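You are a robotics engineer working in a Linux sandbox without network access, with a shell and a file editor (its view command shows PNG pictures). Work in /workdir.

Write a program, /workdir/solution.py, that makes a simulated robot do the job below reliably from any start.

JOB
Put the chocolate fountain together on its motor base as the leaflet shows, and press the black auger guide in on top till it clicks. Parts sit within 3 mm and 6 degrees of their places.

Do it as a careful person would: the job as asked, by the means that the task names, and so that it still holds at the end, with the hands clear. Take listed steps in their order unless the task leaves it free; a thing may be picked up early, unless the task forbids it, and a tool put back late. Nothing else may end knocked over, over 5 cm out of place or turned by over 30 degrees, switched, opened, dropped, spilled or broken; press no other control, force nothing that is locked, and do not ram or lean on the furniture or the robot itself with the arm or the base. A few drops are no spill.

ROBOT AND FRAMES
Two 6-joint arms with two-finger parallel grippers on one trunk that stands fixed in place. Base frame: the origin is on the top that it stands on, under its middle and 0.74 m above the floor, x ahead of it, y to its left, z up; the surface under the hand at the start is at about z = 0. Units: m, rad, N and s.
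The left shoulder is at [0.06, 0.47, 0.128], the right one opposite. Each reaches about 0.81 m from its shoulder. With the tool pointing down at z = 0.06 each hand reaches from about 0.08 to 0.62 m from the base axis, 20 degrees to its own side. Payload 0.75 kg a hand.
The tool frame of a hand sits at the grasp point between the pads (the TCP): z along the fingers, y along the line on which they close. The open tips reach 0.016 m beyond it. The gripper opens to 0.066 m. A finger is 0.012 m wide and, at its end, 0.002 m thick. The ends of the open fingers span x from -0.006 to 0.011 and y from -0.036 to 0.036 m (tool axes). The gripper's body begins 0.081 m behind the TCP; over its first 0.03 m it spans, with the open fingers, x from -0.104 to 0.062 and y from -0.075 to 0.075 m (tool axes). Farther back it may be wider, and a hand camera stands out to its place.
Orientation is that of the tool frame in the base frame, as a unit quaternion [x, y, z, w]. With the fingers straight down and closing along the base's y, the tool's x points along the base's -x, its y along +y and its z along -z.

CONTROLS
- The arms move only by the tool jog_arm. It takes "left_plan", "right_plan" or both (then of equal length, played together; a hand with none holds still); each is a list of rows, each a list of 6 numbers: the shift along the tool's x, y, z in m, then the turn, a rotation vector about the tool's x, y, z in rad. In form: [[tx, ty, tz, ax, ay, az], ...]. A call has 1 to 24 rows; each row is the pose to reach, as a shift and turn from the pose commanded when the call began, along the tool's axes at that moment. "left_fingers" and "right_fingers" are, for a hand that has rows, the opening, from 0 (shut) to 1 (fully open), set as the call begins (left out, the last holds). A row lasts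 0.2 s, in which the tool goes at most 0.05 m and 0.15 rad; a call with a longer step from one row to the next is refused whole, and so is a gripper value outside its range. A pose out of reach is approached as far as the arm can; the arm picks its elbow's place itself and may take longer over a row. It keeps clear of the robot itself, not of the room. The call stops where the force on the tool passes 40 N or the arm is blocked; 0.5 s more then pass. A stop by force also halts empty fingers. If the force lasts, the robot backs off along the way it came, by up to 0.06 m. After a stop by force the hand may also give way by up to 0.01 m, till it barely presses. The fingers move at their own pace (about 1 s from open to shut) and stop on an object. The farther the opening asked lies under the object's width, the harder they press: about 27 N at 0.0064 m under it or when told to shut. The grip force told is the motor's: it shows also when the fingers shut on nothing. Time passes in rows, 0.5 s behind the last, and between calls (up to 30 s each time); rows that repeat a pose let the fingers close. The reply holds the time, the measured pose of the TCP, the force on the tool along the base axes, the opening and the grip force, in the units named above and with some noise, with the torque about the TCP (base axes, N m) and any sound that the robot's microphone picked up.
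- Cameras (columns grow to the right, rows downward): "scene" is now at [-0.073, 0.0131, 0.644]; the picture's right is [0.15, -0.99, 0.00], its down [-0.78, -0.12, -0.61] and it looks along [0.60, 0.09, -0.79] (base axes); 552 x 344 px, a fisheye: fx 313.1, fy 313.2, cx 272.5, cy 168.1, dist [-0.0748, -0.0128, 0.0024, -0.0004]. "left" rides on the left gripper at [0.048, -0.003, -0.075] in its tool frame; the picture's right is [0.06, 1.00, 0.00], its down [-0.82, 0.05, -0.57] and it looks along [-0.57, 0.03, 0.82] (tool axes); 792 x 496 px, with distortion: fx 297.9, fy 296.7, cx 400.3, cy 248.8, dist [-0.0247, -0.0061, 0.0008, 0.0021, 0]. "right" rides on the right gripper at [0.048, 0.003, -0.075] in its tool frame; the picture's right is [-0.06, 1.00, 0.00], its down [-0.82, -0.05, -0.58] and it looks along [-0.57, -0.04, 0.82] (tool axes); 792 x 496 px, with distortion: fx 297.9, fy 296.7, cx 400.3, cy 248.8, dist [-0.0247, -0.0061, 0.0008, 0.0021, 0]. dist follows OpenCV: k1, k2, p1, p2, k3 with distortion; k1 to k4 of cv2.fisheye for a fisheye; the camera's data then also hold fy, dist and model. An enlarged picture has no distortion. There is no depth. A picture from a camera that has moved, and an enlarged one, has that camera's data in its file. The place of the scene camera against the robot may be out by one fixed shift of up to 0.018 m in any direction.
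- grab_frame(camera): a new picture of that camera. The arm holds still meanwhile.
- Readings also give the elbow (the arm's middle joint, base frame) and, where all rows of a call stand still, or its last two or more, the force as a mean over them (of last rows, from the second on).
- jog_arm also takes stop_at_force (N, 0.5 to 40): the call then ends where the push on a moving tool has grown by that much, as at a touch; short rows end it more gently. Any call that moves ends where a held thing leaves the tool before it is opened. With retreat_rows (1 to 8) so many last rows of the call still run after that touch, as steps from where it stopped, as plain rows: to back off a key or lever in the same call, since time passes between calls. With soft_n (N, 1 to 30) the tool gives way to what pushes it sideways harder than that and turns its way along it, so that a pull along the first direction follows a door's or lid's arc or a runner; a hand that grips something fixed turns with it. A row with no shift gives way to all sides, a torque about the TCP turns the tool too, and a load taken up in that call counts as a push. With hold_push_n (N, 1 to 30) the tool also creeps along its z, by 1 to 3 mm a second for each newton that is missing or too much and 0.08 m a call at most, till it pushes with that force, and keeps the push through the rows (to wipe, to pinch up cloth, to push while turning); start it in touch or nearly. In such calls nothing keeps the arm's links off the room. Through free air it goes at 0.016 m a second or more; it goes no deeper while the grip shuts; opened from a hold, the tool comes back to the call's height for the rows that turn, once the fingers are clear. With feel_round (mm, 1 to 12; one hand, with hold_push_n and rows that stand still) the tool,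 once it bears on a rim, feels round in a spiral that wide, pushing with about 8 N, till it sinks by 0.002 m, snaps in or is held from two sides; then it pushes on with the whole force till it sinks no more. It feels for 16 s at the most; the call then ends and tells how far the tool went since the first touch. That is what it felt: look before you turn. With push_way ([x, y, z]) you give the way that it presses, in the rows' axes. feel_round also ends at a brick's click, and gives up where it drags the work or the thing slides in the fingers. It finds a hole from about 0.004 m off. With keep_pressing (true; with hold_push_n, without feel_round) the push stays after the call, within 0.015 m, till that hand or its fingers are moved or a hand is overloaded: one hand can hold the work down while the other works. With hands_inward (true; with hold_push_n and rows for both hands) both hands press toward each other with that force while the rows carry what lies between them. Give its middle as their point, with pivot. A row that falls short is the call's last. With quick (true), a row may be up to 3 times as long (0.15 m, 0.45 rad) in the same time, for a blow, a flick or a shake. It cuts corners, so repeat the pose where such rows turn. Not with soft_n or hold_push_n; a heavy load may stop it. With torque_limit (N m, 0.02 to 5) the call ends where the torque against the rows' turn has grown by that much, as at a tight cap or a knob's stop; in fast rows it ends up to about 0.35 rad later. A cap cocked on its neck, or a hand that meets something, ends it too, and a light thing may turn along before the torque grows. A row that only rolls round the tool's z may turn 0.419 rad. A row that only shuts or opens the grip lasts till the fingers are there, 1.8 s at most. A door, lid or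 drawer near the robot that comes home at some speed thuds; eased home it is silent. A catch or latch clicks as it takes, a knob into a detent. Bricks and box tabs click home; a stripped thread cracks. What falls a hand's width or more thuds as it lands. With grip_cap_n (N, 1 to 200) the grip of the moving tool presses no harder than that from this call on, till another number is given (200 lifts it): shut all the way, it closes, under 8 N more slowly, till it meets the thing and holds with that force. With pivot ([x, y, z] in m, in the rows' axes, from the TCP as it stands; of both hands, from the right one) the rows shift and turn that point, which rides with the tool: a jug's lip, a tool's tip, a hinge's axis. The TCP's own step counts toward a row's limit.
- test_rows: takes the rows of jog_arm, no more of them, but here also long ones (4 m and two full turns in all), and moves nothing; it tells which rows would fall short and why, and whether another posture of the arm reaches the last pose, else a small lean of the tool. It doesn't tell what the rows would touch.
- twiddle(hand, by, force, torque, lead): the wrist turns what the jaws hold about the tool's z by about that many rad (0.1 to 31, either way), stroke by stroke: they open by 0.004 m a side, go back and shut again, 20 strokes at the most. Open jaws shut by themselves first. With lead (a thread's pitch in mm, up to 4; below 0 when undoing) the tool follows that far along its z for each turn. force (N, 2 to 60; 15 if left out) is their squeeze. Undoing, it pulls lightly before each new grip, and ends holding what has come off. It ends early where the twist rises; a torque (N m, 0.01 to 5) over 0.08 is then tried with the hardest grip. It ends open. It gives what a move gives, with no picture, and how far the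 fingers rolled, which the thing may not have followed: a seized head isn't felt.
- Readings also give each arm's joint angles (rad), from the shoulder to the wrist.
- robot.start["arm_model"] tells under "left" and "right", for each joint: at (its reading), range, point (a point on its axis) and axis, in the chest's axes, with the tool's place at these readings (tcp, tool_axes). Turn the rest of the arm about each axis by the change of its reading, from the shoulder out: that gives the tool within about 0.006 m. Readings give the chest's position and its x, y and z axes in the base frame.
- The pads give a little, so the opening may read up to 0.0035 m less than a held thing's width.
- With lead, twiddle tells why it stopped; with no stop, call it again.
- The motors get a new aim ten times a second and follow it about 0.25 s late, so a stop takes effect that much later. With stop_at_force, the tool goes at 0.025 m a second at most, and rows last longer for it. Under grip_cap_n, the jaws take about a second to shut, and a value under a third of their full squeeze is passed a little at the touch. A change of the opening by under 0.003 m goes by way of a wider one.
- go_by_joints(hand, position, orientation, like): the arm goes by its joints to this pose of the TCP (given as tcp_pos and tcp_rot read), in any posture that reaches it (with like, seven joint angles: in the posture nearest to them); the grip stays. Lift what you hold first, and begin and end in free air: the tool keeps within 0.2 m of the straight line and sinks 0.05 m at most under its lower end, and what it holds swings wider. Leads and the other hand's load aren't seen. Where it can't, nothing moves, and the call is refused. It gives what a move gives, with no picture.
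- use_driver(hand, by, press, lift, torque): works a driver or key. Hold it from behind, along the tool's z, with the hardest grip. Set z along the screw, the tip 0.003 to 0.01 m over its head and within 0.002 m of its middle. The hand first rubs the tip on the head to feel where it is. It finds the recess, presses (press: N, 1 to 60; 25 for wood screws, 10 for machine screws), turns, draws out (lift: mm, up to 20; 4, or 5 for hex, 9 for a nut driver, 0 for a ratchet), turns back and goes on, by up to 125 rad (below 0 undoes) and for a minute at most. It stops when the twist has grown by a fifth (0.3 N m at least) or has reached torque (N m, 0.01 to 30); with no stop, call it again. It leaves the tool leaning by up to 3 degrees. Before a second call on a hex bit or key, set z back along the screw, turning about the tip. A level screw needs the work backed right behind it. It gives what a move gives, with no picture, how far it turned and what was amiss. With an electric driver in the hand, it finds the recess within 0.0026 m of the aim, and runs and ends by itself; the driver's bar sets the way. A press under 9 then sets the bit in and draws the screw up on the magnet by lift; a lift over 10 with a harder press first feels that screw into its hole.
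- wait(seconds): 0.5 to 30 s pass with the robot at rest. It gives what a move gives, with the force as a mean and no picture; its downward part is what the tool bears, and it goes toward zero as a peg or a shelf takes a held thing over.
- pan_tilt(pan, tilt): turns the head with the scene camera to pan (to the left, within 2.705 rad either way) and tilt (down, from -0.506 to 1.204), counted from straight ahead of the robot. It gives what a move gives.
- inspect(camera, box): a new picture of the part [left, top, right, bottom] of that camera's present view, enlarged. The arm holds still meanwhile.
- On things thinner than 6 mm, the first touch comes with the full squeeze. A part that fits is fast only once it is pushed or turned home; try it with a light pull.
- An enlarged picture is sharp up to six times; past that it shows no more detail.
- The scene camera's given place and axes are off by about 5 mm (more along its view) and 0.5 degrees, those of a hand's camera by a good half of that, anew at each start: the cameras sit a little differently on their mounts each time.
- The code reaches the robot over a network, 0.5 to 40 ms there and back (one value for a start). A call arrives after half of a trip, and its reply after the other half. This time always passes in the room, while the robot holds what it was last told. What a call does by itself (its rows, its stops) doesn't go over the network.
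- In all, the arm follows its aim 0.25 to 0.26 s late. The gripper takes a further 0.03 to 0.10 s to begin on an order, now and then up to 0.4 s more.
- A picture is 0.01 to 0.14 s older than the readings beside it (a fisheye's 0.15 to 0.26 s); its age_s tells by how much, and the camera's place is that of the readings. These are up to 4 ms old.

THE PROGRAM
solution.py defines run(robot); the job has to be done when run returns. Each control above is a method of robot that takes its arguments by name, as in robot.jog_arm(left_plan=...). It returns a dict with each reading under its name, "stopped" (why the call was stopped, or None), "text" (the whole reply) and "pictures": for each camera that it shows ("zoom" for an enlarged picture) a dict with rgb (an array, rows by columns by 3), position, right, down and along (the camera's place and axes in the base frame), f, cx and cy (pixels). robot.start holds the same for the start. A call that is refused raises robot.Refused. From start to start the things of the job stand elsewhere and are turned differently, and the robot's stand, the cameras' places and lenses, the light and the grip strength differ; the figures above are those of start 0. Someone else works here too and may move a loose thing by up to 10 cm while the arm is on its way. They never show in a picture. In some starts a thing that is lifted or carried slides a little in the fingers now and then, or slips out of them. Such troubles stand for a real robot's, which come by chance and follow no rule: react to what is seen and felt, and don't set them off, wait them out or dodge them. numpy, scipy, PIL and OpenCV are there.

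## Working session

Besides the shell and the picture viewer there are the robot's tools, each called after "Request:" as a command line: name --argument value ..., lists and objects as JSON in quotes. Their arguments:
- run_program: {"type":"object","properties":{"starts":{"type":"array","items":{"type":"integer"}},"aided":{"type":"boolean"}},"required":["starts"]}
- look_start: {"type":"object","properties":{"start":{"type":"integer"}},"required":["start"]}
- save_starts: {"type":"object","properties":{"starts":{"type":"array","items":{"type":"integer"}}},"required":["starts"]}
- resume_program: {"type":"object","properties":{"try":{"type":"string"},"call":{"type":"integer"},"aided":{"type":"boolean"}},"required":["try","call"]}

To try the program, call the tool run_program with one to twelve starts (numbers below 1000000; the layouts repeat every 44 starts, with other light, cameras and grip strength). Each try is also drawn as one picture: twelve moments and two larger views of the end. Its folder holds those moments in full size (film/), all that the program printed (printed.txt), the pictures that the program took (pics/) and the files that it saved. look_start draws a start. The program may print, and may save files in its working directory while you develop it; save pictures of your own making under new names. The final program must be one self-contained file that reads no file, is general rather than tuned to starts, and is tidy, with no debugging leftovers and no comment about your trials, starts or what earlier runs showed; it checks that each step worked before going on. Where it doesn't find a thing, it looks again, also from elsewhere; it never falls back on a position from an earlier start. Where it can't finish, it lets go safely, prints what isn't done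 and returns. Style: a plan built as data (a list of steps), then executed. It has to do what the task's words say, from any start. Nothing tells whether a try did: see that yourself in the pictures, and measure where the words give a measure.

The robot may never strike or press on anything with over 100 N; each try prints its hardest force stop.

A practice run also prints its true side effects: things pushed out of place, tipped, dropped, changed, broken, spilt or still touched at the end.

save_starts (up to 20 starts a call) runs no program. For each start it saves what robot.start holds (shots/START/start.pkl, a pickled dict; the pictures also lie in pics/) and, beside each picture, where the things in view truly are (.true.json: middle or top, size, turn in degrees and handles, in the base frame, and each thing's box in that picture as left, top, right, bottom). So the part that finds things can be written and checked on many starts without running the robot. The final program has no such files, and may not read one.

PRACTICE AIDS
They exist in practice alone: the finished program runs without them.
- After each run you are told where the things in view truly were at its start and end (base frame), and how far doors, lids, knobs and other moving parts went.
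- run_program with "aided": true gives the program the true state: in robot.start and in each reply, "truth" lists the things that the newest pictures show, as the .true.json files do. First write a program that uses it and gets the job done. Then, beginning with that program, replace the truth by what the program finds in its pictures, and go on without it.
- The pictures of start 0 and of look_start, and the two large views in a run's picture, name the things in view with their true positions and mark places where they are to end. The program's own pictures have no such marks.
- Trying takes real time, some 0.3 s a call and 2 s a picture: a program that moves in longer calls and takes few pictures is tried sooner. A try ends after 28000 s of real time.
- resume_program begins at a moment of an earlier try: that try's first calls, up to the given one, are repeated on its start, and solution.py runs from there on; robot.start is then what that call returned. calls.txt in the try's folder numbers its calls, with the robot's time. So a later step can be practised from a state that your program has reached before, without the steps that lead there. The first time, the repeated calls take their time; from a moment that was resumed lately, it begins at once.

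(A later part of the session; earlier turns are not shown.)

Request:
run_program --starts '[0,1,2,5,8,10,17,21]' --aided true

```text
start 0: the program ran to its end; ended at 9 s after 23 calls; force stops 0; side effects: none; picture: runs/006_start0/film.png
truly, at the start (base frame, m): fountain motor base middle [0.295, 0.152, 0.046], turned -89.0 degrees; fountain basin middle [0.399, 0.389, 0.021], turned -87.0 degrees; auger middle [0.159, 0.272, 0.083], turned -104.0 degrees; fountain column middle [0.138, 0.089, 0.074], turned -140.0 degrees; large tier middle [0.413, -0.191, 0.017], turned 14.0 degrees; medium tier middle [0.431, -0.009, 0.017], turned -101.0 degrees; small tier middle [0.166, -0.171, 0.017], turned 79.0 degrees; crown middle [0.225, -0.042, 0.011], turned -163.0 degrees; auger guide middle [0.412, 0.186, 0.017], turned -71.0 degrees; auger stand middle [0.159, 0.272, 0.015], turned -104.0 degrees; leaflet middle [0.619, 0.11, 0.133], turned -90.0 degrees; purple tea tin middle [0.345, -0.34, 0.03], turned -65.0 degrees; green tea tin middle [0.435, -0.34, 0.03], turned -92.0 degrees
truly, at the end (base frame, m): fountain motor base middle [0.295, 0.152, 0.046], turned -89.0 degrees; fountain basin middle [0.399, 0.389, 0.021], turned -87.0 degrees; auger middle [0.159, 0.272, 0.083], turned -104.0 degrees; fountain column middle [0.138, 0.089, 0.074], turned -140.0 degrees; large tier middle [0.413, -0.191, 0.017], turned 14.0 degrees; medium tier middle [0.431, -0.009, 0.017], turned -101.0 degrees; small tier middle [0.166, -0.171, 0.017], turned 79.0 degrees; crown middle [0.225, -0.042, 0.011], turned -163.0 degrees; auger guide middle [0.412, 0.186, 0.017], turned -71.0 degrees; blue tea tin middle [0.345, -0.51, 0.03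], turned -83.0 degrees; red tea tin middle [0.345, -0.425, 0.03], turned -74.0 degrees; black tea tin middle [0.435, -0.51, 0.03], turned -110.0 degrees; tea scoop middle [0.245, -0.43, 0.009], turned -90.0 degrees; yellow tea tin middle [0.435, -0.425, 0.03], turned -101.0 degrees; purple tea tin middle [0.345, -0.34, 0.03], turned -65.0 degrees; green tea tin middle [0.435, -0.34, 0.03], turned -92.0 degrees

start 1: the program ran to its end; ended at 8 s after 23 calls; force stops 0; side effects: none; picture: runs/006_start1/film.png
truly, at the start (base frame, m): fountain motor base middle [0.249, 0.136, 0.046], turned -98.0 degrees; fountain basin middle [0.296, 0.355, 0.021], turned -92.0 degrees; auger middle [-0.007, 0.261, 0.083], turned -110.0 degrees; fountain column middle [0.063, 0.103, 0.074], turned 116.0 degrees; large tier middle [0.293, -0.177, 0.017], turned -101.0 degrees; medium tier middle [0.34, -0.015, 0.017], turned -90.0 degrees; small tier middle [0.137, -0.195, 0.017], turned 5.0 degrees; crown middle [0.111, -0.023, 0.011], turned 39.0 degrees; auger guide middle [0.139, 0.299, 0.017], turned -133.0 degrees; black tea tin middle [0.335, -0.51, 0.03], turned -110.0 degrees; yellow tea tin middle [0.335, -0.425, 0.03], turned -101.0 degrees; green tea tin middle [0.335, -0.34, 0.03], turned -92.0 degrees; blue tea tin middle [0.245, -0.51, 0.03], turned -83.0 degrees; red tea tin middle [0.245, -0.425, 0.03], turned -74.0 degrees; purple tea tin middle [0.245, -0.34, 0.03], turned -65.0 degrees; leaflet middle [0.519, -0.68, 0.133], turned -90.0 degrees
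truly, at the end (base frame, m): fountain motor base middle [0.249, 0.136, 0.046], turned -98.0 degrees; fountain basin middle [0.296, 0.355, 0.021], turned -92.0 degrees; auger middle [-0.007, 0.261, 0.083], turned -110.0 degrees; fountain column middle [0.063, 0.103, 0.074], turned 116.0 degrees; large tier middle [0.293, -0.177, 0.017], turned -101.0 degrees; medium tier middle [0.34, -0.015, 0.017], turned -90.0 degrees; small tier middle [0.137, -0.195, 0.017], turned 5.0 degrees; crown middle [0.111, -0.023, 0.011], turned 39.0 degrees; auger guide middle [0.139, 0.299, 0.017], turned -133.0 degrees; black tea tin middle [0.335, -0.51, 0.03], turned -110.0 degrees; yellow tea tin middle [0.335, -0.425, 0.03], turned -101.0 degrees; blue tea tin middle [0.245, -0.51, 0.03], turned -83.0 degrees; red tea tin middle [0.245, -0.425, 0.03], turned -74.0 degrees; green tea tin middle [0.335, -0.34, 0.03], turned -92.0 degrees; purple tea tin middle [0.245, -0.34, 0.03], turned -65.0 degrees; tea scoop middle [0.145, -0.43, 0.009], turned -90.0 degrees

start 2: the program ran to its end; ended at 10 s after 23 calls; force stops 0; side effects: none; picture: runs/006_start2/film.png
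truly, at the start (base frame, m): fountain motor base middle [0.37, 0.057, 0.046], turned 84.0 degrees; fountain basin middle [0.405, 0.26, 0.021], turned -90.0 degrees; auger middle [0.116, 0.252, 0.083], turned -111.0 degrees; fountain column middle [0.141, 0.023, 0.074], turned 159.0 degrees; large tier middle [0.402, -0.285, 0.017], turned -103.0 degrees; medium tier middle [0.413, -0.104, 0.017], turned -90.0 degrees; small tier middle [0.133, -0.301, 0.017], turned 97.0 degrees; crown middle [0.248, -0.166, 0.011], turned -164.0 degrees; auger guide middle [0.228, 0.014, 0.017], turned 66.0 degrees; leaflet middle [0.617, -0.006, 0.133], turned -90.0 degrees; purple tea tin middle [0.345, -0.44, 0.03], turned -65.0 degrees; auger stand middle [0.116, 0.252, 0.015], turned -111.0 degrees; green tea tin middle [0.435, -0.44, 0.03], turned -92.0 degrees; red tea tin middle [0.345, -0.525, 0.03], turned -74.0 degrees; yellow tea tin middle [0.435, -0.525, 0.03], turned -101.0 degrees; tea scoop middle [0.245, -0.53, 0.009], turned -90.0 degrees
truly, at the end (base frame, m): fountain motor base middle [0.37, 0.057, 0.046], turned 84.0 degrees; fountain basin middle [0.405, 0.26, 0.021], turned -90.0 degrees; auger middle [0.116, 0.252, 0.083], turned -111.0 degrees; fountain column middle [0.141, 0.023, 0.074], turned 159.0 degrees; large tier middle [0.402, -0.285, 0.017], turned -103.0 degrees; medium tier middle [0.413, -0.104, 0.017], turned -90.0 degrees; small tier middle [0.133, -0.301, 0.017], turned 97.0 degrees; crown middle [0.248, -0.166, 0.011], turned -164.0 degrees; auger guide middle [0.228, 0.014, 0.017], turned 66.0 degrees; purple tea tin middle [0.345, -0.44, 0.03], turned -65.0 degrees; red tea tin middle [0.345, -0.525, 0.03], turned -74.0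 degrees; green tea tin middle [0.435, -0.44, 0.03], turned -92.0 degrees; yellow tea tin middle [0.435, -0.525, 0.03], turned -101.0 degrees; tea scoop middle [0.245, -0.53, 0.009], turned -90.0 degrees; blue tea tin middle [0.345, -0.61, 0.03], turned -83.0 degrees; black tea tin middle [0.435, -0.61, 0.03], turned -110.0 degrees

start 5: the program ran to its end; ended at 9 s after 23 calls; force stops 0; side effects: none; picture: runs/006_start5/film.png
truly, at the start (base frame, m): fountain motor base middle [0.262, 0.054, 0.046], turned -89.0 degrees; fountain basin middle [0.342, 0.279, 0.021], turned -87.0 degrees; auger middle [0.121, 0.247, 0.083], turned -91.0 degrees; fountain column middle [0.012, 0.099, 0.074], turned 150.0 degrees; large tier middle [0.364, -0.262, 0.017], turned -89.0 degrees; medium tier middle [0.374, -0.108, 0.017], turned -90.0 degrees; small tier middle [0.216, -0.277, 0.017], turned 95.0 degrees; crown middle [0.073, -0.156, 0.011], turned 18.0 degrees; auger guide middle [0.178, -0.18, 0.017], turned -149.0 degrees; leaflet middle [0.569, 0.01, 0.133], turned -90.0 degrees; purple tea tin middle [0.295, -0.44, 0.03], turned -65.0 degrees; green tea tin middle [0.385, -0.44, 0.03], turned -92.0 degrees; auger stand middle [0.122, 0.247, 0.015], turned -91.0 degrees; red tea tin middle [0.295, -0.525, 0.03], turned -74.0 degrees; yellow tea tin middle [0.385, -0.525, 0.03], turned -101.0 degrees; tea scoop middle [0.195, -0.53, 0.009], turned -90.0 degrees
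truly, at the end (base frame, m): fountain motor base middle [0.262, 0.054, 0.046], turned -89.0 degrees; fountain basin middle [0.342, 0.279, 0.021], turned -87.0 degrees; auger middle [0.121, 0.247, 0.083], turned -91.0 degrees; fountain column middle [0.012, 0.099, 0.074], turned 150.0 degrees; large tier middle [0.364, -0.262, 0.017], turned -89.0 degrees; medium tier middle [0.374, -0.108, 0.017], turned -90.0 degrees; small tier middle [0.216, -0.277, 0.017], turned 95.0 degrees; crown middle [0.073, -0.156, 0.011], turned 18.0 degrees; auger guide middle [0.178, -0.18, 0.017], turned -149.0 degrees; purple tea tin middle [0.295, -0.44, 0.03], turned -65.0 degrees; red tea tin middle [0.295, -0.525, 0.03], turned -74.0 degrees; green tea tin middle [0.385, -0.44, 0.03], turned -92.0 degrees; yellow tea tin middle [0.385, -0.525, 0.03], turned -101.0 degrees; blue tea tin middle [0.295, -0.61, 0.03], turned -83.0 degrees; black tea tin middle [0.385, -0.61, 0.03], turned -110.0 degrees; tea scoop middle [0.195, -0.53, 0.009], turned -90.0 degrees

start 8: the program ran to its end; ended at 10 s after 23 calls; force stops 0; side effects: none; picture: runs/006_start8/film.png
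truly, at the start (base frame, m): fountain motor base middle [0.063, 0.178, 0.046], turned 99.0 degrees; fountain basin middle [0.334, 0.347, 0.021], turned 86.0 degrees; auger middle [0.132, 0.33, 0.083], turned -80.0 degrees; fountain column middle [0.376, 0.076, 0.074], turned -113.0 degrees; large tier middle [0.369, -0.234, 0.017], turned -77.0 degrees; medium tier middle [0.383, -0.064, 0.017], turned -96.0 degrees; small tier middle [0.238, -0.052, 0.017], turned -41.0 degrees; crown middle [0.199, -0.181, 0.011], turned -6.0 degrees; auger guide middle [0.12, -0.025, 0.017], turned 103.0 degrees; leaflet middle [0.569, 0.06, 0.133], turned -90.0 degrees; auger stand middle [0.132, 0.33, 0.015], turned -80.0 degrees; green tea tin middle [0.385, -0.39, 0.03], turned -92.0 degrees; purple tea tin middle [0.295, -0.39, 0.03], turned -65.0 degrees
truly, at the end (base frame, m): fountain motor base middle [0.063, 0.178, 0.046], turned 99.0 degrees; fountain basin middle [0.334, 0.347, 0.021], turned 86.0 degrees; auger middle [0.132, 0.33, 0.083], turned -80.0 degrees; fountain column middle [0.376, 0.076, 0.074], turned -113.0 degrees; large tier middle [0.369, -0.234, 0.017], turned -77.0 degrees; medium tier middle [0.383, -0.064, 0.017], turned -96.0 degrees; small tier middle [0.238, -0.052, 0.017], turned -41.0 degrees; crown middle [0.199, -0.181, 0.011], turned -6.0 degrees; auger guide middle [0.12, -0.025, 0.017], turned 103.0 degrees; red tea tin middle [0.295, -0.475, 0.03], turned -74.0 degrees; yellow tea tin middle [0.385, -0.475, 0.03], turned -101.0 degrees; purple tea tin middle [0.295, -0.39, 0.03], turned -65.0 degrees; blue tea tin middle [0.295, -0.56, 0.03], turned -83.0 degrees; green tea tin middle [0.385, -0.39, 0.03], turned -92.0 degrees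; black tea tin middle [0.385, -0.56, 0.03], turned -110.0 degrees; tea scoop middle [0.195, -0.48, 0.009], turned -90.0 degrees

start 10: the program ran to its end; ended at 10 s after 23 calls; force stops 0; side effects: none; picture: runs/006_start10/film.png
truly, at the start (base frame, m): fountain motor base middle [0.274, 0.168, 0.046], turned 104.0 degrees; fountain basin middle [0.333, 0.434, 0.021], turned -3.0 degrees; auger middle [0.155, 0.361, 0.083], turned -111.0 degrees; fountain column middle [0.062, 0.303, 0.074], turned 54.0 degrees; large tier middle [0.366, -0.239, 0.017], turned -170.0 degrees; medium tier middle [0.363, -0.015, 0.017], turned -95.0 degrees; small tier middle [0.167, -0.264, 0.017], turned -115.0 degrees; crown middle [0.213, 0.017, 0.011], turned -166.0 degrees; auger guide middle [0.133, 0.163, 0.017], turned 94.0 degrees; leaflet middle [0.569, 0.06, 0.133], turned -90.0 degrees; auger stand middle [0.155, 0.361, 0.015], turned -111.0 degrees; green tea tin middle [0.385, -0.39, 0.03], turned -92.0 degrees; purple tea tin middle [0.295, -0.39, 0.03], turned -65.0 degrees
truly, at the end (base frame, m): fountain motor base middle [0.274, 0.168, 0.046], turned 104.0 degrees; fountain basin middle [0.333, 0.434, 0.021], turned -3.0 degrees; auger middle [0.155, 0.361, 0.083], turned -111.0 degrees; fountain column middle [0.062, 0.303, 0.074], turned 54.0 degrees; large tier middle [0.366, -0.239, 0.017], turned -170.0 degrees; medium tier middle [0.363, -0.015, 0.017], turned -95.0 degrees; small tier middle [0.167, -0.264, 0.017], turned -115.0 degrees; crown middle [0.213, 0.017, 0.011], turned -166.0 degrees; auger guide middle [0.133, 0.163, 0.017], turned 94.0 degrees; red tea tin middle [0.295, -0.475, 0.03], turned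 -74.0 degrees; yellow tea tin middle [0.385, -0.475, 0.03], turned -101.0 degrees; purple tea tin middle [0.295, -0.39, 0.03], turned -65.0 degrees; blue tea tin middle [0.295, -0.56, 0.03], turned -83.0 degrees; green tea tin middle [0.385, -0.39, 0.03], turned -92.0 degrees; black tea tin middle [0.385, -0.56, 0.03], turned -110.0 degrees; tea scoop middle [0.195, -0.48, 0.009], turned -90.0 degrees

start 17: the program ran to its end; ended at 11 s after 23 calls; force stops 0; side effects: none; picture: runs/006_start17/film.png
truly, at the start (base frame, m): fountain motor base middle [0.225, 0.032, 0.046], turned -96.0 degrees; fountain basin middle [0.398, 0.271, 0.021], turned -90.0 degrees; auger middle [0.207, 0.276, 0.083], turned -116.0 degrees; fountain column middle [0.154, 0.171, 0.074], turned 56.0 degrees; large tier middle [0.219, -0.171, 0.017], turned 177.0 degrees; medium tier middle [0.414, -0.102, 0.017], turned 71.0 degrees; small tier middle [0.252, -0.321, 0.017], turned 161.0 degrees; crown middle [0.365, 0.052, 0.011], turned -86.0 degrees; auger guide middle [0.453, 0.033, 0.017], turned -140.0 degrees; leaflet middle [0.619, 0.01, 0.133], turned -90.0 degrees; auger stand middle [0.207, 0.276, 0.015], turned -116.0 degrees; purple tea tin middle [0.345, -0.44, 0.03], turned -65.0 degrees; green tea tin middle [0.435, -0.44, 0.03], turned -92.0 degrees; red tea tin middle [0.345, -0.525, 0.03], turned -74.0 degrees; yellow tea tin middle [0.435, -0.525, 0.03], turned -101.0 degrees; tea scoop middle [0.245, -0.53, 0.009], turned -90.0 degrees
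truly, at the end (base frame, m): fountain motor base middle [0.225, 0.032, 0.046], turned -96.0 degrees; fountain basin middle [0.398, 0.271, 0.021], turned -90.0 degrees; auger middle [0.207, 0.276, 0.083], turned -116.0 degrees; fountain column middle [0.154, 0.171, 0.074], turned 56.0 degrees; large tier middle [0.219, -0.171, 0.017], turned 177.0 degrees; medium tier middle [0.414, -0.102, 0.017], turned 71.0 degrees; small tier middle [0.252, -0.321, 0.017], turned 161.0 degrees; crown middle [0.365, 0.052, 0.011], turned -86.0 degrees; auger guide middle [0.453, 0.033, 0.017], turned -140.0 degrees; purple tea tin middle [0.345, -0.44, 0.03], turned -65.0 degrees; red tea tin middle [0.345, -0.525, 0.03], turned -74.0 degrees; green tea tin middle [0.435, -0.44, 0.03], turned -92.0 degrees; yellow tea tin middle [0.435, -0.525, 0.03], turned -101.0 degrees; tea scoop middle [0.245, -0.53, 0.009], turned -90.0 degrees; blue tea tin middle [0.345, -0.61, 0.03], turned -83.0 degrees; black tea tin middle [0.435, -0.61, 0.03], turned -110.0 degrees

start 21: the program ran to its end; ended at 10 s after 23 calls; force stops 0; side effects: none; picture: runs/006_start21/film.png
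truly, at the start (base frame, m): fountain motor base middle [0.26, 0.076, 0.046], turned -87.0 degrees; fountain basin middle [0.339, 0.322, 0.021], turned -90.0 degrees; auger middle [0.158, 0.252, 0.083], turned -66.0 degrees; fountain column middle [0.104, 0.044, 0.074], turned 88.0 degrees; large tier middle [0.433, -0.262, 0.017], turned -8.0 degrees; medium tier middle [0.342, -0.084, 0.017], turned -102.0 degrees; small tier middle [0.278, -0.29, 0.017], turned 172.0 degrees; crown middle [-0.008, -0.124, 0.011], turned 8.0 degrees; auger guide middle [0.231, -0.074, 0.017], turned 165.0 degrees; leaflet middle [0.569, 0.06, 0.133], turned -90.0 degrees; purple tea tin middle [0.295, -0.39, 0.03], turned -65.0 degrees; green tea tin middle [0.385, -0.39, 0.03], turned -92.0 degrees; auger stand middle [0.158, 0.252, 0.015], turned -66.0 degrees; red tea tin middle [0.295, -0.475, 0.03], turned -74.0 degrees; yellow tea tin middle [0.385, -0.475, 0.03], turned -101.0 degrees; tea scoop middle [0.195, -0.48, 0.009], turned -90.0 degrees
truly, at the end (base frame, m): fountain motor base middle [0.26, 0.076, 0.046], turned -87.0 degrees; fountain basin middle [0.339, 0.322, 0.021], turned -90.0 degrees; auger middle [0.158, 0.252, 0.083], turned -66.0 degrees; fountain column middle [0.104, 0.044, 0.074], turned 88.0 degrees; large tier middle [0.433, -0.262, 0.017], turned -8.0 degrees; medium tier middle [0.342, -0.084, 0.017], turned -102.0 degrees; small tier middle [0.278, -0.29, 0.017], turned 172.0 degrees; crown middle [-0.008, -0.124, 0.011], turned 8.0 degrees; auger guide middle [0.231, -0.074, 0.017], turned 165.0 degrees; red tea tin middle [0.295, -0.475, 0.03], turned -74.0 degrees; yellow tea tin middle [0.385, -0.475, 0.03], turned -101.0 degrees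; purple tea tin middle [0.295, -0.39, 0.03], turned -65.0 degrees; blue tea tin middle [0.295, -0.56, 0.03], turned -83.0 degrees; green tea tin middle [0.385, -0.39, 0.03], turned -92.0 degrees; black tea tin middle [0.385, -0.56, 0.03], turned -110.0 degrees; tea scoop middle [0.195, -0.48, 0.009], turned -90.0 degrees
```

```bash
cd /workdir && cat > dev/meas0.py <<'E'
import pickle,glob,numpy as np,cv2
from scipy.ndimage import map_coordinates as mc
S=[pickle.load(open(f,'rb')) for f in sorted(glob.glob('/workdir/runs/006_start*/survey.pkl'))]
def prj(p,X):
    d=X-p['position']; z=d@p['along']
    return np.stack([p['cx']+p['f']*(d@p['right'])/z,p['cy']+p['f']*(d@p['down'])/z],-1)
def grads(p,s=0.8):
    g=cv2.GaussianBlur(np.sqrt(p['rgb'].astype(np.float32)),(0,0),s).mean(2)
    return cv2.Sobel(g,cv2.CV_32F,1,0)/8,cv2.Sobel(g,cv2.CV_32F,0,1)/8
a=np.linspace(0,2*np.pi,120,endpoint=False); C=np.stack([np.cos(a),np.sin(a),0*a],1); T=np.stack([-np.sin(a),np.cos(a),0*a],1)
def ring(p,G,c,r):
    X=c[...,None,:]+r[...,None,None]*C; u=prj(p,X); t=prj(p,X+T*1e-4)-u; t/=np.linalg.norm(t,axis=-1,keepdims=True)
    sh=u.shape[:-1]; u=u.reshape(-1,120,2).astype(np.float32)
    out=[]
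    for g in G: out.append(np.vstack([cv2.remap(g,u[i:i+30000,:,0],u[i:i+30000,:,1],cv2.INTER_LINEAR) for i in range(0,len(u),30000)]).reshape(sh))
    v=np.abs(out[0]*t[...,1]-out[1]*t[...,0]); w=np.abs(out[0]*t[...,0]+out[1]*t[...,1])
    v=np.maximum(v-w,0)
    return (v/(v+0.25)).mean(-1)
cfg={'fountain motor base':(0.055,0.07,0.06,0.095,0.08),'fountain basin':(0.095,0.103,0.042,0.05,0.105),'fountain column':(0.014,0.02,0.148,0.155,0.032),
'large tier':(0.022,0.032,0.033,0.04,0.075),'medium tier':(0.02,0.03,0.033,0.04,0.062),'small tier':(0.018,0.03,0.033,0.04,0.05),'crown':(0.025,0.03,0.021,0.03,0.033),'auger guide':(0.005,0.009,0.034,0.04,0.02)}
from scipy.ndimage import maximum_filter
for n,(r0,r1,z,H,Rm) in cfg.items():
    maps=[]; rs=np.arange(0.002,Rm,0.0002); zs=np.arange(-0.004,H,0.0004)
    ref=None
    for D in S:
        p=D['parts'][n]; G=grads(p); c=np.array(D['truth'][n]['centre'][:2]+[z])
        dx,dy,rr=np.meshgrid(np.arange(-.016,.016,.0004),np.arange(-.012,.012,.0004),np.arange(r0,r1,.0004),indexing='ij')
        cc=c+np.stack([dx,dy,0*dx],-1)
        sc=np.concatenate([ring(p,G,cc[i:i+8],rr[i:i+8]) for i in range(0,len(cc),8)]); k=np.unravel_index(sc.argmax(),sc.shape)
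        c=cc[k]; print(n,np.round([dx[k]*1e3,dy[k]*1e3,rr[k]*1e3,sc.max()],2),end=' ')
        R,Z=np.meshgrid(rs,zs)
        m=ring(p,G,np.stack([c[0]+0*R,c[1]+0*R,Z],-1),R); maps.append(m)
        mx=(maximum_filter(m,(7,5))==m)&(m>0.2)
        pk=sorted([(m[i,j],rs[j]*1e3,zs[i]*1e3) for i,j in zip(*np.nonzero(mx))],reverse=True)[:(13 if 'col' in n else 7)]
        print(' '.join('(%.1f,%.1f)%.2f'%(b,c_,a_) for a_,b,c_ in sorted(pk,key=lambda x:-x[2])))
E
time python3 dev/meas0.py | sed 's/fountain //'
```

```text
motor base [-3.6   3.6  60.6   0.65] (7.0,72.4)0.45 (60.4,60.0)0.67 (6.4,57.6)0.47 (5.2,55.6)0.40 (71.8,10.8)0.40 (70.8,8.8)0.42 (72.8,1.6)0.42
motor base [-8.4  -6.4  59.    0.66] (7.0,72.4)0.49 (7.6,70.4)0.47 (59.2,59.6)0.67 (7.4,59.2)0.45 (60.0,58.0)0.66 (6.4,57.2)0.44 (5.8,56.0)0.44
motor base [ 5.6  -6.4  60.6   0.66] (7.2,72.8)0.41 (8.0,70.8)0.39 (60.6,60.0)0.66 (61.4,58.4)0.59 (6.8,58.0)0.45 (72.0,8.4)0.41 (72.8,0.0)0.38
motor base [-16.    2.8  61.    0.3] (3.2,82.0)0.49 (7.0,65.2)0.51 (9.0,56.4)0.45 (59.0,53.2)0.67 (58.0,50.4)0.43 (5.2,47.2)0.42 (3.8,44.0)0.43
motor base [-6.4  -5.6  60.2   0.55] (7.8,71.2)0.50 (60.2,60.0)0.55 (7.6,60.0)0.48 (61.4,58.4)0.46 (72.2,10.8)0.42 (71.4,8.4)0.45 (72.8,0.0)0.44
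motor base [ 8.4   8.   61.    0.64] (7.2,72.4)0.47 (3.6,71.2)0.43 (8.0,70.4)0.43 (61.0,60.0)0.64 (7.4,58.8)0.45 (6.2,56.0)0.45 (72.4,7.6)0.42
motor base [-1.2   2.8  60.2   0.62] (7.2,72.4)0.46 (3.6,71.2)0.40 (60.2,60.0)0.62 (7.6,59.2)0.43 (6.6,57.2)0.43 (5.8,55.6)0.43 (71.8,8.4)0.41
motor base [-4.   -8.8  58.6   0.76] (2.6,90.8)0.82 (7.0,74.4)0.62 (4.2,73.6)0.60 (8.4,64.0)0.66 (59.0,62.4)0.71 (58.8,60.0)0.77 (60.6,59.6)0.65
basin [ -2.4    0.4  101.     0.62] (101.2,42.0)0.63 (100.2,39.6)0.48 (91.0,16.0)0.52 (99.4,8.0)0.50 (8.4,5.6)0.54 (7.8,4.0)0.53 (6.6,2.8)0.56
basin [-13.2  -12.    96.6    0.46] (96.6,42.0)0.46 (102.0,37.6)0.44 (100.4,35.2)0.46 (87.6,14.4)0.43 (96.8,5.2)0.45 (95.8,4.4)0.45 (5.6,2.0)0.43
basin [  4.4  -10.4  101.     0.58] (100.8,42.0)0.59 (96.4,42.0)0.50 (93.6,20.8)0.43 (92.4,18.4)0.44 (90.6,15.6)0.49 (99.0,7.2)0.45 (6.8,2.4)0.55
basin [-16.    -9.2  102.6    0.14] (104.6,27.2)0.33 (86.0,8.0)0.25 (91.8,4.4)0.27 (92.8,4.4)0.27 (93.8,1.2)0.28 (95.0,0.0)0.27 (95.4,-2.4)0.27
basin [-10.8   -8.4  101.     0.61] (95.8,43.2)0.49 (100.8,42.0)0.62 (29.6,16.8)0.44 (90.0,16.0)0.45 (98.2,7.2)0.46 (7.6,4.8)0.44 (6.4,3.6)0.50
basin [  7.6   6.4 102.2   0.6] (100.2,45.2)0.45 (97.8,42.4)0.49 (102.4,42.0)0.61 (101.8,38.8)0.47 (91.8,14.8)0.47 (100.2,6.4)0.47 (6.8,2.4)0.52
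basin [ -4.8  -0.8 101.4   0.6] (98.4,46.4)0.43 (96.4,42.8)0.51 (101.2,42.0)0.61 (100.0,39.2)0.44 (90.2,15.2)0.44 (97.8,6.4)0.44 (6.8,3.2)0.50
basin [-10.4  -11.6   97.     0.42] (97.0,42.0)0.42 (98.2,36.4)0.42 (103.2,35.2)0.43 (102.0,32.4)0.42 (88.8,12.0)0.44 (96.8,3.2)0.47 (6.0,-0.4)0.47
column [-3.6  3.6 14.8  0.9] (14.6,148.0)0.90 (16.6,147.6)0.78 (15.6,145.2)0.78 (17.4,141.6)0.51 (18.8,138.8)0.67 (19.8,136.4)0.68 (17.6,136.0)0.56 (21.4,111.2)0.52 (23.8,86.0)0.50 (26.8,63.6)0.50 (24.4,61.6)0.56 (26.4,61.6)0.52 (25.8,59.2)0.53
column [-2.8  -7.2  14.4   0.92] (15.2,152.0)0.77 (14.6,148.4)0.92 (16.4,148.0)0.87 (15.6,144.8)0.82 (18.6,141.2)0.71 (17.6,138.4)0.80 (19.0,134.8)0.83 (19.8,133.6)0.70 (20.0,113.2)0.57 (21.6,112.0)0.60 (21.4,109.6)0.60 (24.0,85.2)0.58 (26.6,59.6)0.56
column [ 6.   -8.8  14.8   0.87] (18.6,154.4)0.35 (13.2,153.2)0.35 (14.8,147.6)0.87 (17.4,147.2)0.53 (16.4,145.2)0.58 (17.6,143.2)0.42 (19.0,141.2)0.40 (20.2,139.2)0.43 (21.4,137.6)0.41 (19.8,135.2)0.38 (25.0,86.4)0.38 (24.6,82.8)0.36 (27.2,58.8)0.36
column [-16.    -3.2   15.6    0.55] (17.2,151.6)0.34 (15.4,147.2)0.60 (14.0,146.0)0.53 (17.0,141.6)0.40 (11.8,140.0)0.37 (12.2,138.0)0.35 (19.2,136.8)0.47 (20.4,135.2)0.44 (17.4,130.4)0.35 (21.2,79.2)0.36 (27.8,66.4)0.35 (23.6,53.2)0.36 (22.8,50.8)0.35
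column [-5.6  -4.8  14.8   0.91] (15.6,150.8)0.74 (14.8,148.0)0.91 (16.8,147.6)0.83 (16.0,145.2)0.76 (17.4,142.4)0.51 (18.8,138.8)0.69 (18.0,136.4)0.59 (19.8,136.0)0.71 (20.2,111.2)0.51 (21.8,109.6)0.53 (22.8,86.0)0.50 (24.4,84.0)0.52 (27.0,58.4)0.50
column [ 5.2   6.   15.2   0.91] (15.8,150.8)0.75 (15.0,148.0)0.92 (16.8,148.0)0.84 (16.0,144.4)0.79 (18.8,138.4)0.70 (19.6,135.6)0.76 (20.4,112.4)0.54 (22.0,111.2)0.57 (22.6,86.0)0.52 (24.6,85.6)0.55 (25.6,63.2)0.53 (27.2,61.2)0.57 (25.0,60.0)0.52
column [-0.8   0.8  14.8   0.92] (15.6,152.0)0.79 (14.8,147.2)0.92 (16.6,147.2)0.87 (16.0,142.4)0.81 (18.6,140.4)0.73 (17.6,136.4)0.81 (19.2,133.6)0.83 (21.6,121.6)0.66 (23.0,118.0)0.60 (20.6,115.6)0.60 (22.2,114.4)0.61 (20.2,112.4)0.59 (21.8,110.4)0.64
column [-13.2   -8.    14.4    0.86] (9.6,154.4)0.30 (10.8,152.8)0.31 (12.6,150.8)0.36 (14.6,148.0)0.87 (16.2,146.0)0.61 (21.4,140.4)0.35 (22.6,138.8)0.38 (19.4,133.6)0.40 (2.0,130.0)0.30 (22.0,110.0)0.38 (21.2,108.8)0.35 (24.4,84.4)0.38 (27.2,59.2)0.37
large tier [-11.2    9.6   26.8    0.42] (25.2,35.2)0.42 (27.0,33.2)0.42 (21.0,25.2)0.49 (25.6,18.8)0.64 (62.0,16.0)0.39 (21.4,13.2)0.44 (70.8,4.4)0.42
large tier [-8.    1.2  28.    0.47] (28.0,32.8)0.48 (25.0,32.8)0.42 (26.6,30.0)0.45 (22.0,22.0)0.52 (25.6,15.6)0.66 (23.0,10.8)0.45 (70.2,1.2)0.53
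large tier [-8.4   1.2  25.6   0.61] (20.8,39.6)0.43 (22.4,37.6)0.39 (27.8,36.8)0.36 (23.4,36.4)0.42 (25.4,32.8)0.61 (21.4,27.6)0.42 (70.0,18.4)0.39
large tier [-16.    11.6   28.4    0.25] (26.4,26.0)0.51 (31.0,20.0)0.38 (21.0,17.2)0.39 (22.4,14.0)0.53 (25.4,8.0)0.50 (19.0,6.8)0.41 (22.0,0.0)0.41
large tier [-6.   -2.8  25.6   0.39] (5.4,39.2)0.39 (25.6,32.8)0.39 (20.6,22.8)0.40 (23.2,20.0)0.37 (24.6,18.4)0.41 (26.0,16.4)0.58 (21.2,10.4)0.39
large tier [-5.2  11.6  26.    0.37] (19.8,38.4)0.37 (21.2,36.8)0.34 (25.8,32.8)0.37 (25.2,32.4)0.36 (24.6,31.6)0.36 (21.0,26.8)0.42 (42.6,2.0)0.34
large tier [-12.    11.6   23.2    0.39] (20.8,36.0)0.40 (21.6,35.2)0.37 (23.2,32.8)0.39 (25.2,29.6)0.53 (21.6,24.4)0.43 (70.6,15.6)0.36 (5.6,4.0)0.34
large tier [-12.     0.8   26.8    0.35] (26.8,32.8)0.35 (21.0,24.8)0.44 (24.0,20.8)0.39 (16.8,19.6)0.35 (25.6,18.4)0.61 (21.6,12.8)0.40 (70.6,4.0)0.43
medium tier [-8.    6.   25.6   0.53] (25.8,33.2)0.54 (18.8,23.2)0.49 (26.0,20.8)0.42 (21.4,20.0)0.44 (23.2,16.8)0.64 (19.0,10.8)0.48 (57.2,1.6)0.42
medium tier [-11.2   -2.8   25.2    0.55] (25.4,33.2)0.56 (19.2,22.8)0.51 (25.6,21.2)0.43 (15.8,17.2)0.40 (23.0,16.0)0.67 (19.6,10.4)0.47 (56.2,0.8)0.48
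medium tier [-8.4  -6.   23.2   0.64] (19.2,39.2)0.45 (25.2,36.8)0.43 (21.4,36.0)0.46 (23.0,32.8)0.65 (19.2,26.8)0.45 (56.2,18.0)0.45 (32.2,10.0)0.38
medium tier [-10.     9.2   20.     0.13] (2.0,19.2)0.26 (3.0,17.6)0.24 (5.2,14.8)0.40 (12.0,6.4)0.24 (19.8,1.6)0.25 (16.0,0.8)0.28 (17.6,-1.6)0.43
medium tier [-7.6  -3.6  26.    0.48] (25.8,33.2)0.47 (19.0,22.8)0.42 (26.2,20.8)0.39 (22.0,18.8)0.43 (23.4,16.4)0.64 (19.0,10.4)0.46 (57.6,0.8)0.40
medium tier [-4.8   8.8  23.2   0.66] (19.4,39.6)0.48 (20.8,37.6)0.43 (25.2,36.8)0.40 (21.8,36.0)0.45 (23.2,33.2)0.67 (20.0,28.0)0.47 (56.4,18.4)0.47
medium tier [-14.8    8.    22.8    0.65] (18.8,39.6)0.44 (20.8,36.8)0.42 (25.2,36.8)0.37 (22.8,32.8)0.65 (19.2,27.6)0.45 (56.0,18.4)0.41 (31.4,10.4)0.36
medium tier [-10.8   -4.8   25.6    0.47] (25.6,32.8)0.47 (18.8,22.4)0.45 (25.6,20.0)0.38 (21.8,18.4)0.44 (23.0,16.0)0.63 (19.4,10.4)0.46 (56.6,0.4)0.45
small tier [-5.6 10.8 23.2  0.8] (23.0,33.6)0.81 (20.0,33.2)0.80 (21.8,29.2)0.58 (18.6,21.6)0.61 (37.4,16.0)0.59 (21.0,15.2)0.71 (44.0,1.6)0.58
small tier [-4.    0.4  23.2   0.77] (23.0,33.6)0.80 (20.0,33.6)0.77 (18.4,21.6)0.61 (36.2,18.8)0.56 (37.4,16.0)0.58 (20.8,15.2)0.71 (44.0,1.6)0.56
small tier [ 5.2  -4.   23.6   0.68] (23.4,32.8)0.69 (20.4,32.8)0.63 (18.0,22.0)0.55 (37.0,18.0)0.57 (38.2,15.6)0.53 (21.2,15.2)0.66 (44.6,0.4)0.53
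small tier [-15.6   11.6   28.4    0.13] (20.0,20.0)0.49 (23.0,20.0)0.44 (16.4,9.6)0.44 (23.2,7.2)0.41 (36.2,4.4)0.49 (20.6,2.8)0.62 (37.4,2.4)0.45
small tier [-4.4  -3.2  20.4   0.77] (20.4,32.8)0.77 (23.6,32.8)0.72 (22.2,29.6)0.51 (18.0,22.0)0.56 (37.0,18.0)0.48 (21.2,15.6)0.65 (44.6,0.4)0.49
small tier [ 7.2  7.2 23.6  0.5] (23.6,32.8)0.50 (20.6,32.8)0.49 (16.8,22.8)0.45 (37.2,18.0)0.52 (21.2,16.0)0.65 (38.6,15.6)0.45 (17.6,10.8)0.44
small tier [-0.8   6.8  20.4   0.55] (20.4,33.2)0.56 (23.2,33.2)0.53 (17.4,22.8)0.48 (23.4,20.8)0.46 (36.8,18.0)0.48 (21.0,16.0)0.67 (44.4,0.8)0.45
small tier [-7.6 -4.4 23.2  0.6] (23.0,32.8)0.61 (20.0,32.8)0.55 (18.2,21.2)0.56 (36.2,18.4)0.55 (37.4,16.0)0.52 (21.0,14.4)0.69 (44.2,0.8)0.53
crown [-5.2  7.2 27.   0.8] (26.8,21.2)0.81 (29.2,16.0)0.58 (26.2,15.6)0.54 (25.2,12.4)0.58 (27.8,11.6)0.62 (17.6,9.6)0.62 (26.8,8.4)0.64
crown [-3.6  -3.6  26.6   0.89] (27.2,24.0)0.72 (26.6,20.4)0.89 (28.2,20.4)0.79 (27.6,17.2)0.80 (28.4,14.4)0.75 (26.6,12.8)0.67 (27.4,10.0)0.67
crown [ 4.8  -6.4  27.4   0.78] (27.2,21.2)0.80 (28.0,19.2)0.67 (29.4,16.0)0.56 (28.2,11.6)0.60 (17.8,9.2)0.59 (27.2,8.4)0.61 (29.0,4.4)0.55
crown [ 8.4   5.2  26.2   0.14] (4.0,6.8)0.27 (5.2,5.6)0.28 (4.0,4.0)0.24 (2.8,2.4)0.25 (2.0,1.6)0.23 (10.4,-1.6)0.28 (9.2,-3.2)0.25
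crown [-5.2  -4.   27.4   0.71] (27.2,20.8)0.72 (28.0,19.2)0.59 (30.0,16.0)0.53 (28.2,11.6)0.57 (27.2,8.8)0.65 (17.8,8.8)0.56 (29.0,5.2)0.53
crown [ 6.8   7.2  27.    0.86] (27.8,26.8)0.71 (28.8,22.0)0.84 (27.2,21.6)0.89 (28.2,16.4)0.75 (26.4,15.6)0.55 (28.0,10.0)0.58 (27.0,9.6)0.55
crown [ 0.8   4.4  27.    0.89] (27.6,23.6)0.75 (27.0,20.4)0.90 (28.6,20.4)0.84 (28.0,17.2)0.79 (29.0,14.4)0.72 (28.0,10.0)0.61 (27.2,6.4)0.62
crown [-6.4  -1.6  27.    0.77] (26.8,21.6)0.80 (29.0,16.0)0.52 (26.0,15.6)0.51 (25.0,13.6)0.53 (17.6,9.6)0.58 (26.6,8.8)0.60 (28.4,6.8)0.51
auger guide [-5.2   2.    7.8   0.68] (7.8,34.0)0.68 (8.6,13.6)0.54 (17.0,12.0)0.61 (18.6,8.4)0.43 (18.0,6.4)0.44 (17.2,5.2)0.45 (5.8,-2.8)0.45
auger guide [ -6.   -11.6    7.4    0.67] (7.4,34.0)0.67 (8.8,13.2)0.49 (16.8,10.8)0.66 (7.8,10.8)0.46 (7.0,9.2)0.45 (18.2,6.8)0.52 (17.0,2.8)0.49
auger guide [ 5.2  -7.2   6.6   0.66] (7.4,36.0)0.62 (6.6,33.6)0.66 (12.6,24.0)0.45 (8.8,13.6)0.46 (17.0,12.0)0.75 (18.2,8.0)0.60 (5.8,5.6)0.37
auger guide [14.8   4.    5.    0.37] (8.4,37.6)0.33 (7.6,36.8)0.35 (10.2,36.0)0.33 (9.4,34.8)0.33 (5.0,34.0)0.37 (7.0,32.0)0.32 (2.2,26.8)0.40
auger guide [-5.6  -4.8   7.4   0.67] (7.4,33.6)0.67 (6.8,32.0)0.67 (13.0,21.6)0.46 (14.6,18.0)0.36 (8.4,10.8)0.49 (17.0,10.4)0.55 (6.2,5.6)0.41
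auger guide [7.6  7.2  7.4  0.66] (7.6,33.6)0.68 (6.8,32.0)0.65 (13.0,22.0)0.45 (9.0,12.8)0.47 (17.2,10.4)0.70 (6.6,6.8)0.42 (18.6,6.4)0.54
auger guide [-0.4   5.2   7.4   0.66] (7.4,34.0)0.66 (12.8,22.4)0.45 (8.6,12.0)0.46 (17.0,11.2)0.70 (7.2,8.4)0.40 (18.2,6.8)0.55 (6.4,6.8)0.41
auger guide [-5.2  -4.4   6.6   0.72] (7.8,39.2)0.53 (6.6,33.6)0.72 (8.6,32.0)0.42 (9.0,15.2)0.46 (8.4,12.8)0.44 (16.8,12.0)0.77 (17.6,8.4)0.66
real	1m32.341s
user	1m12.503s
sys	0m23.816s
```

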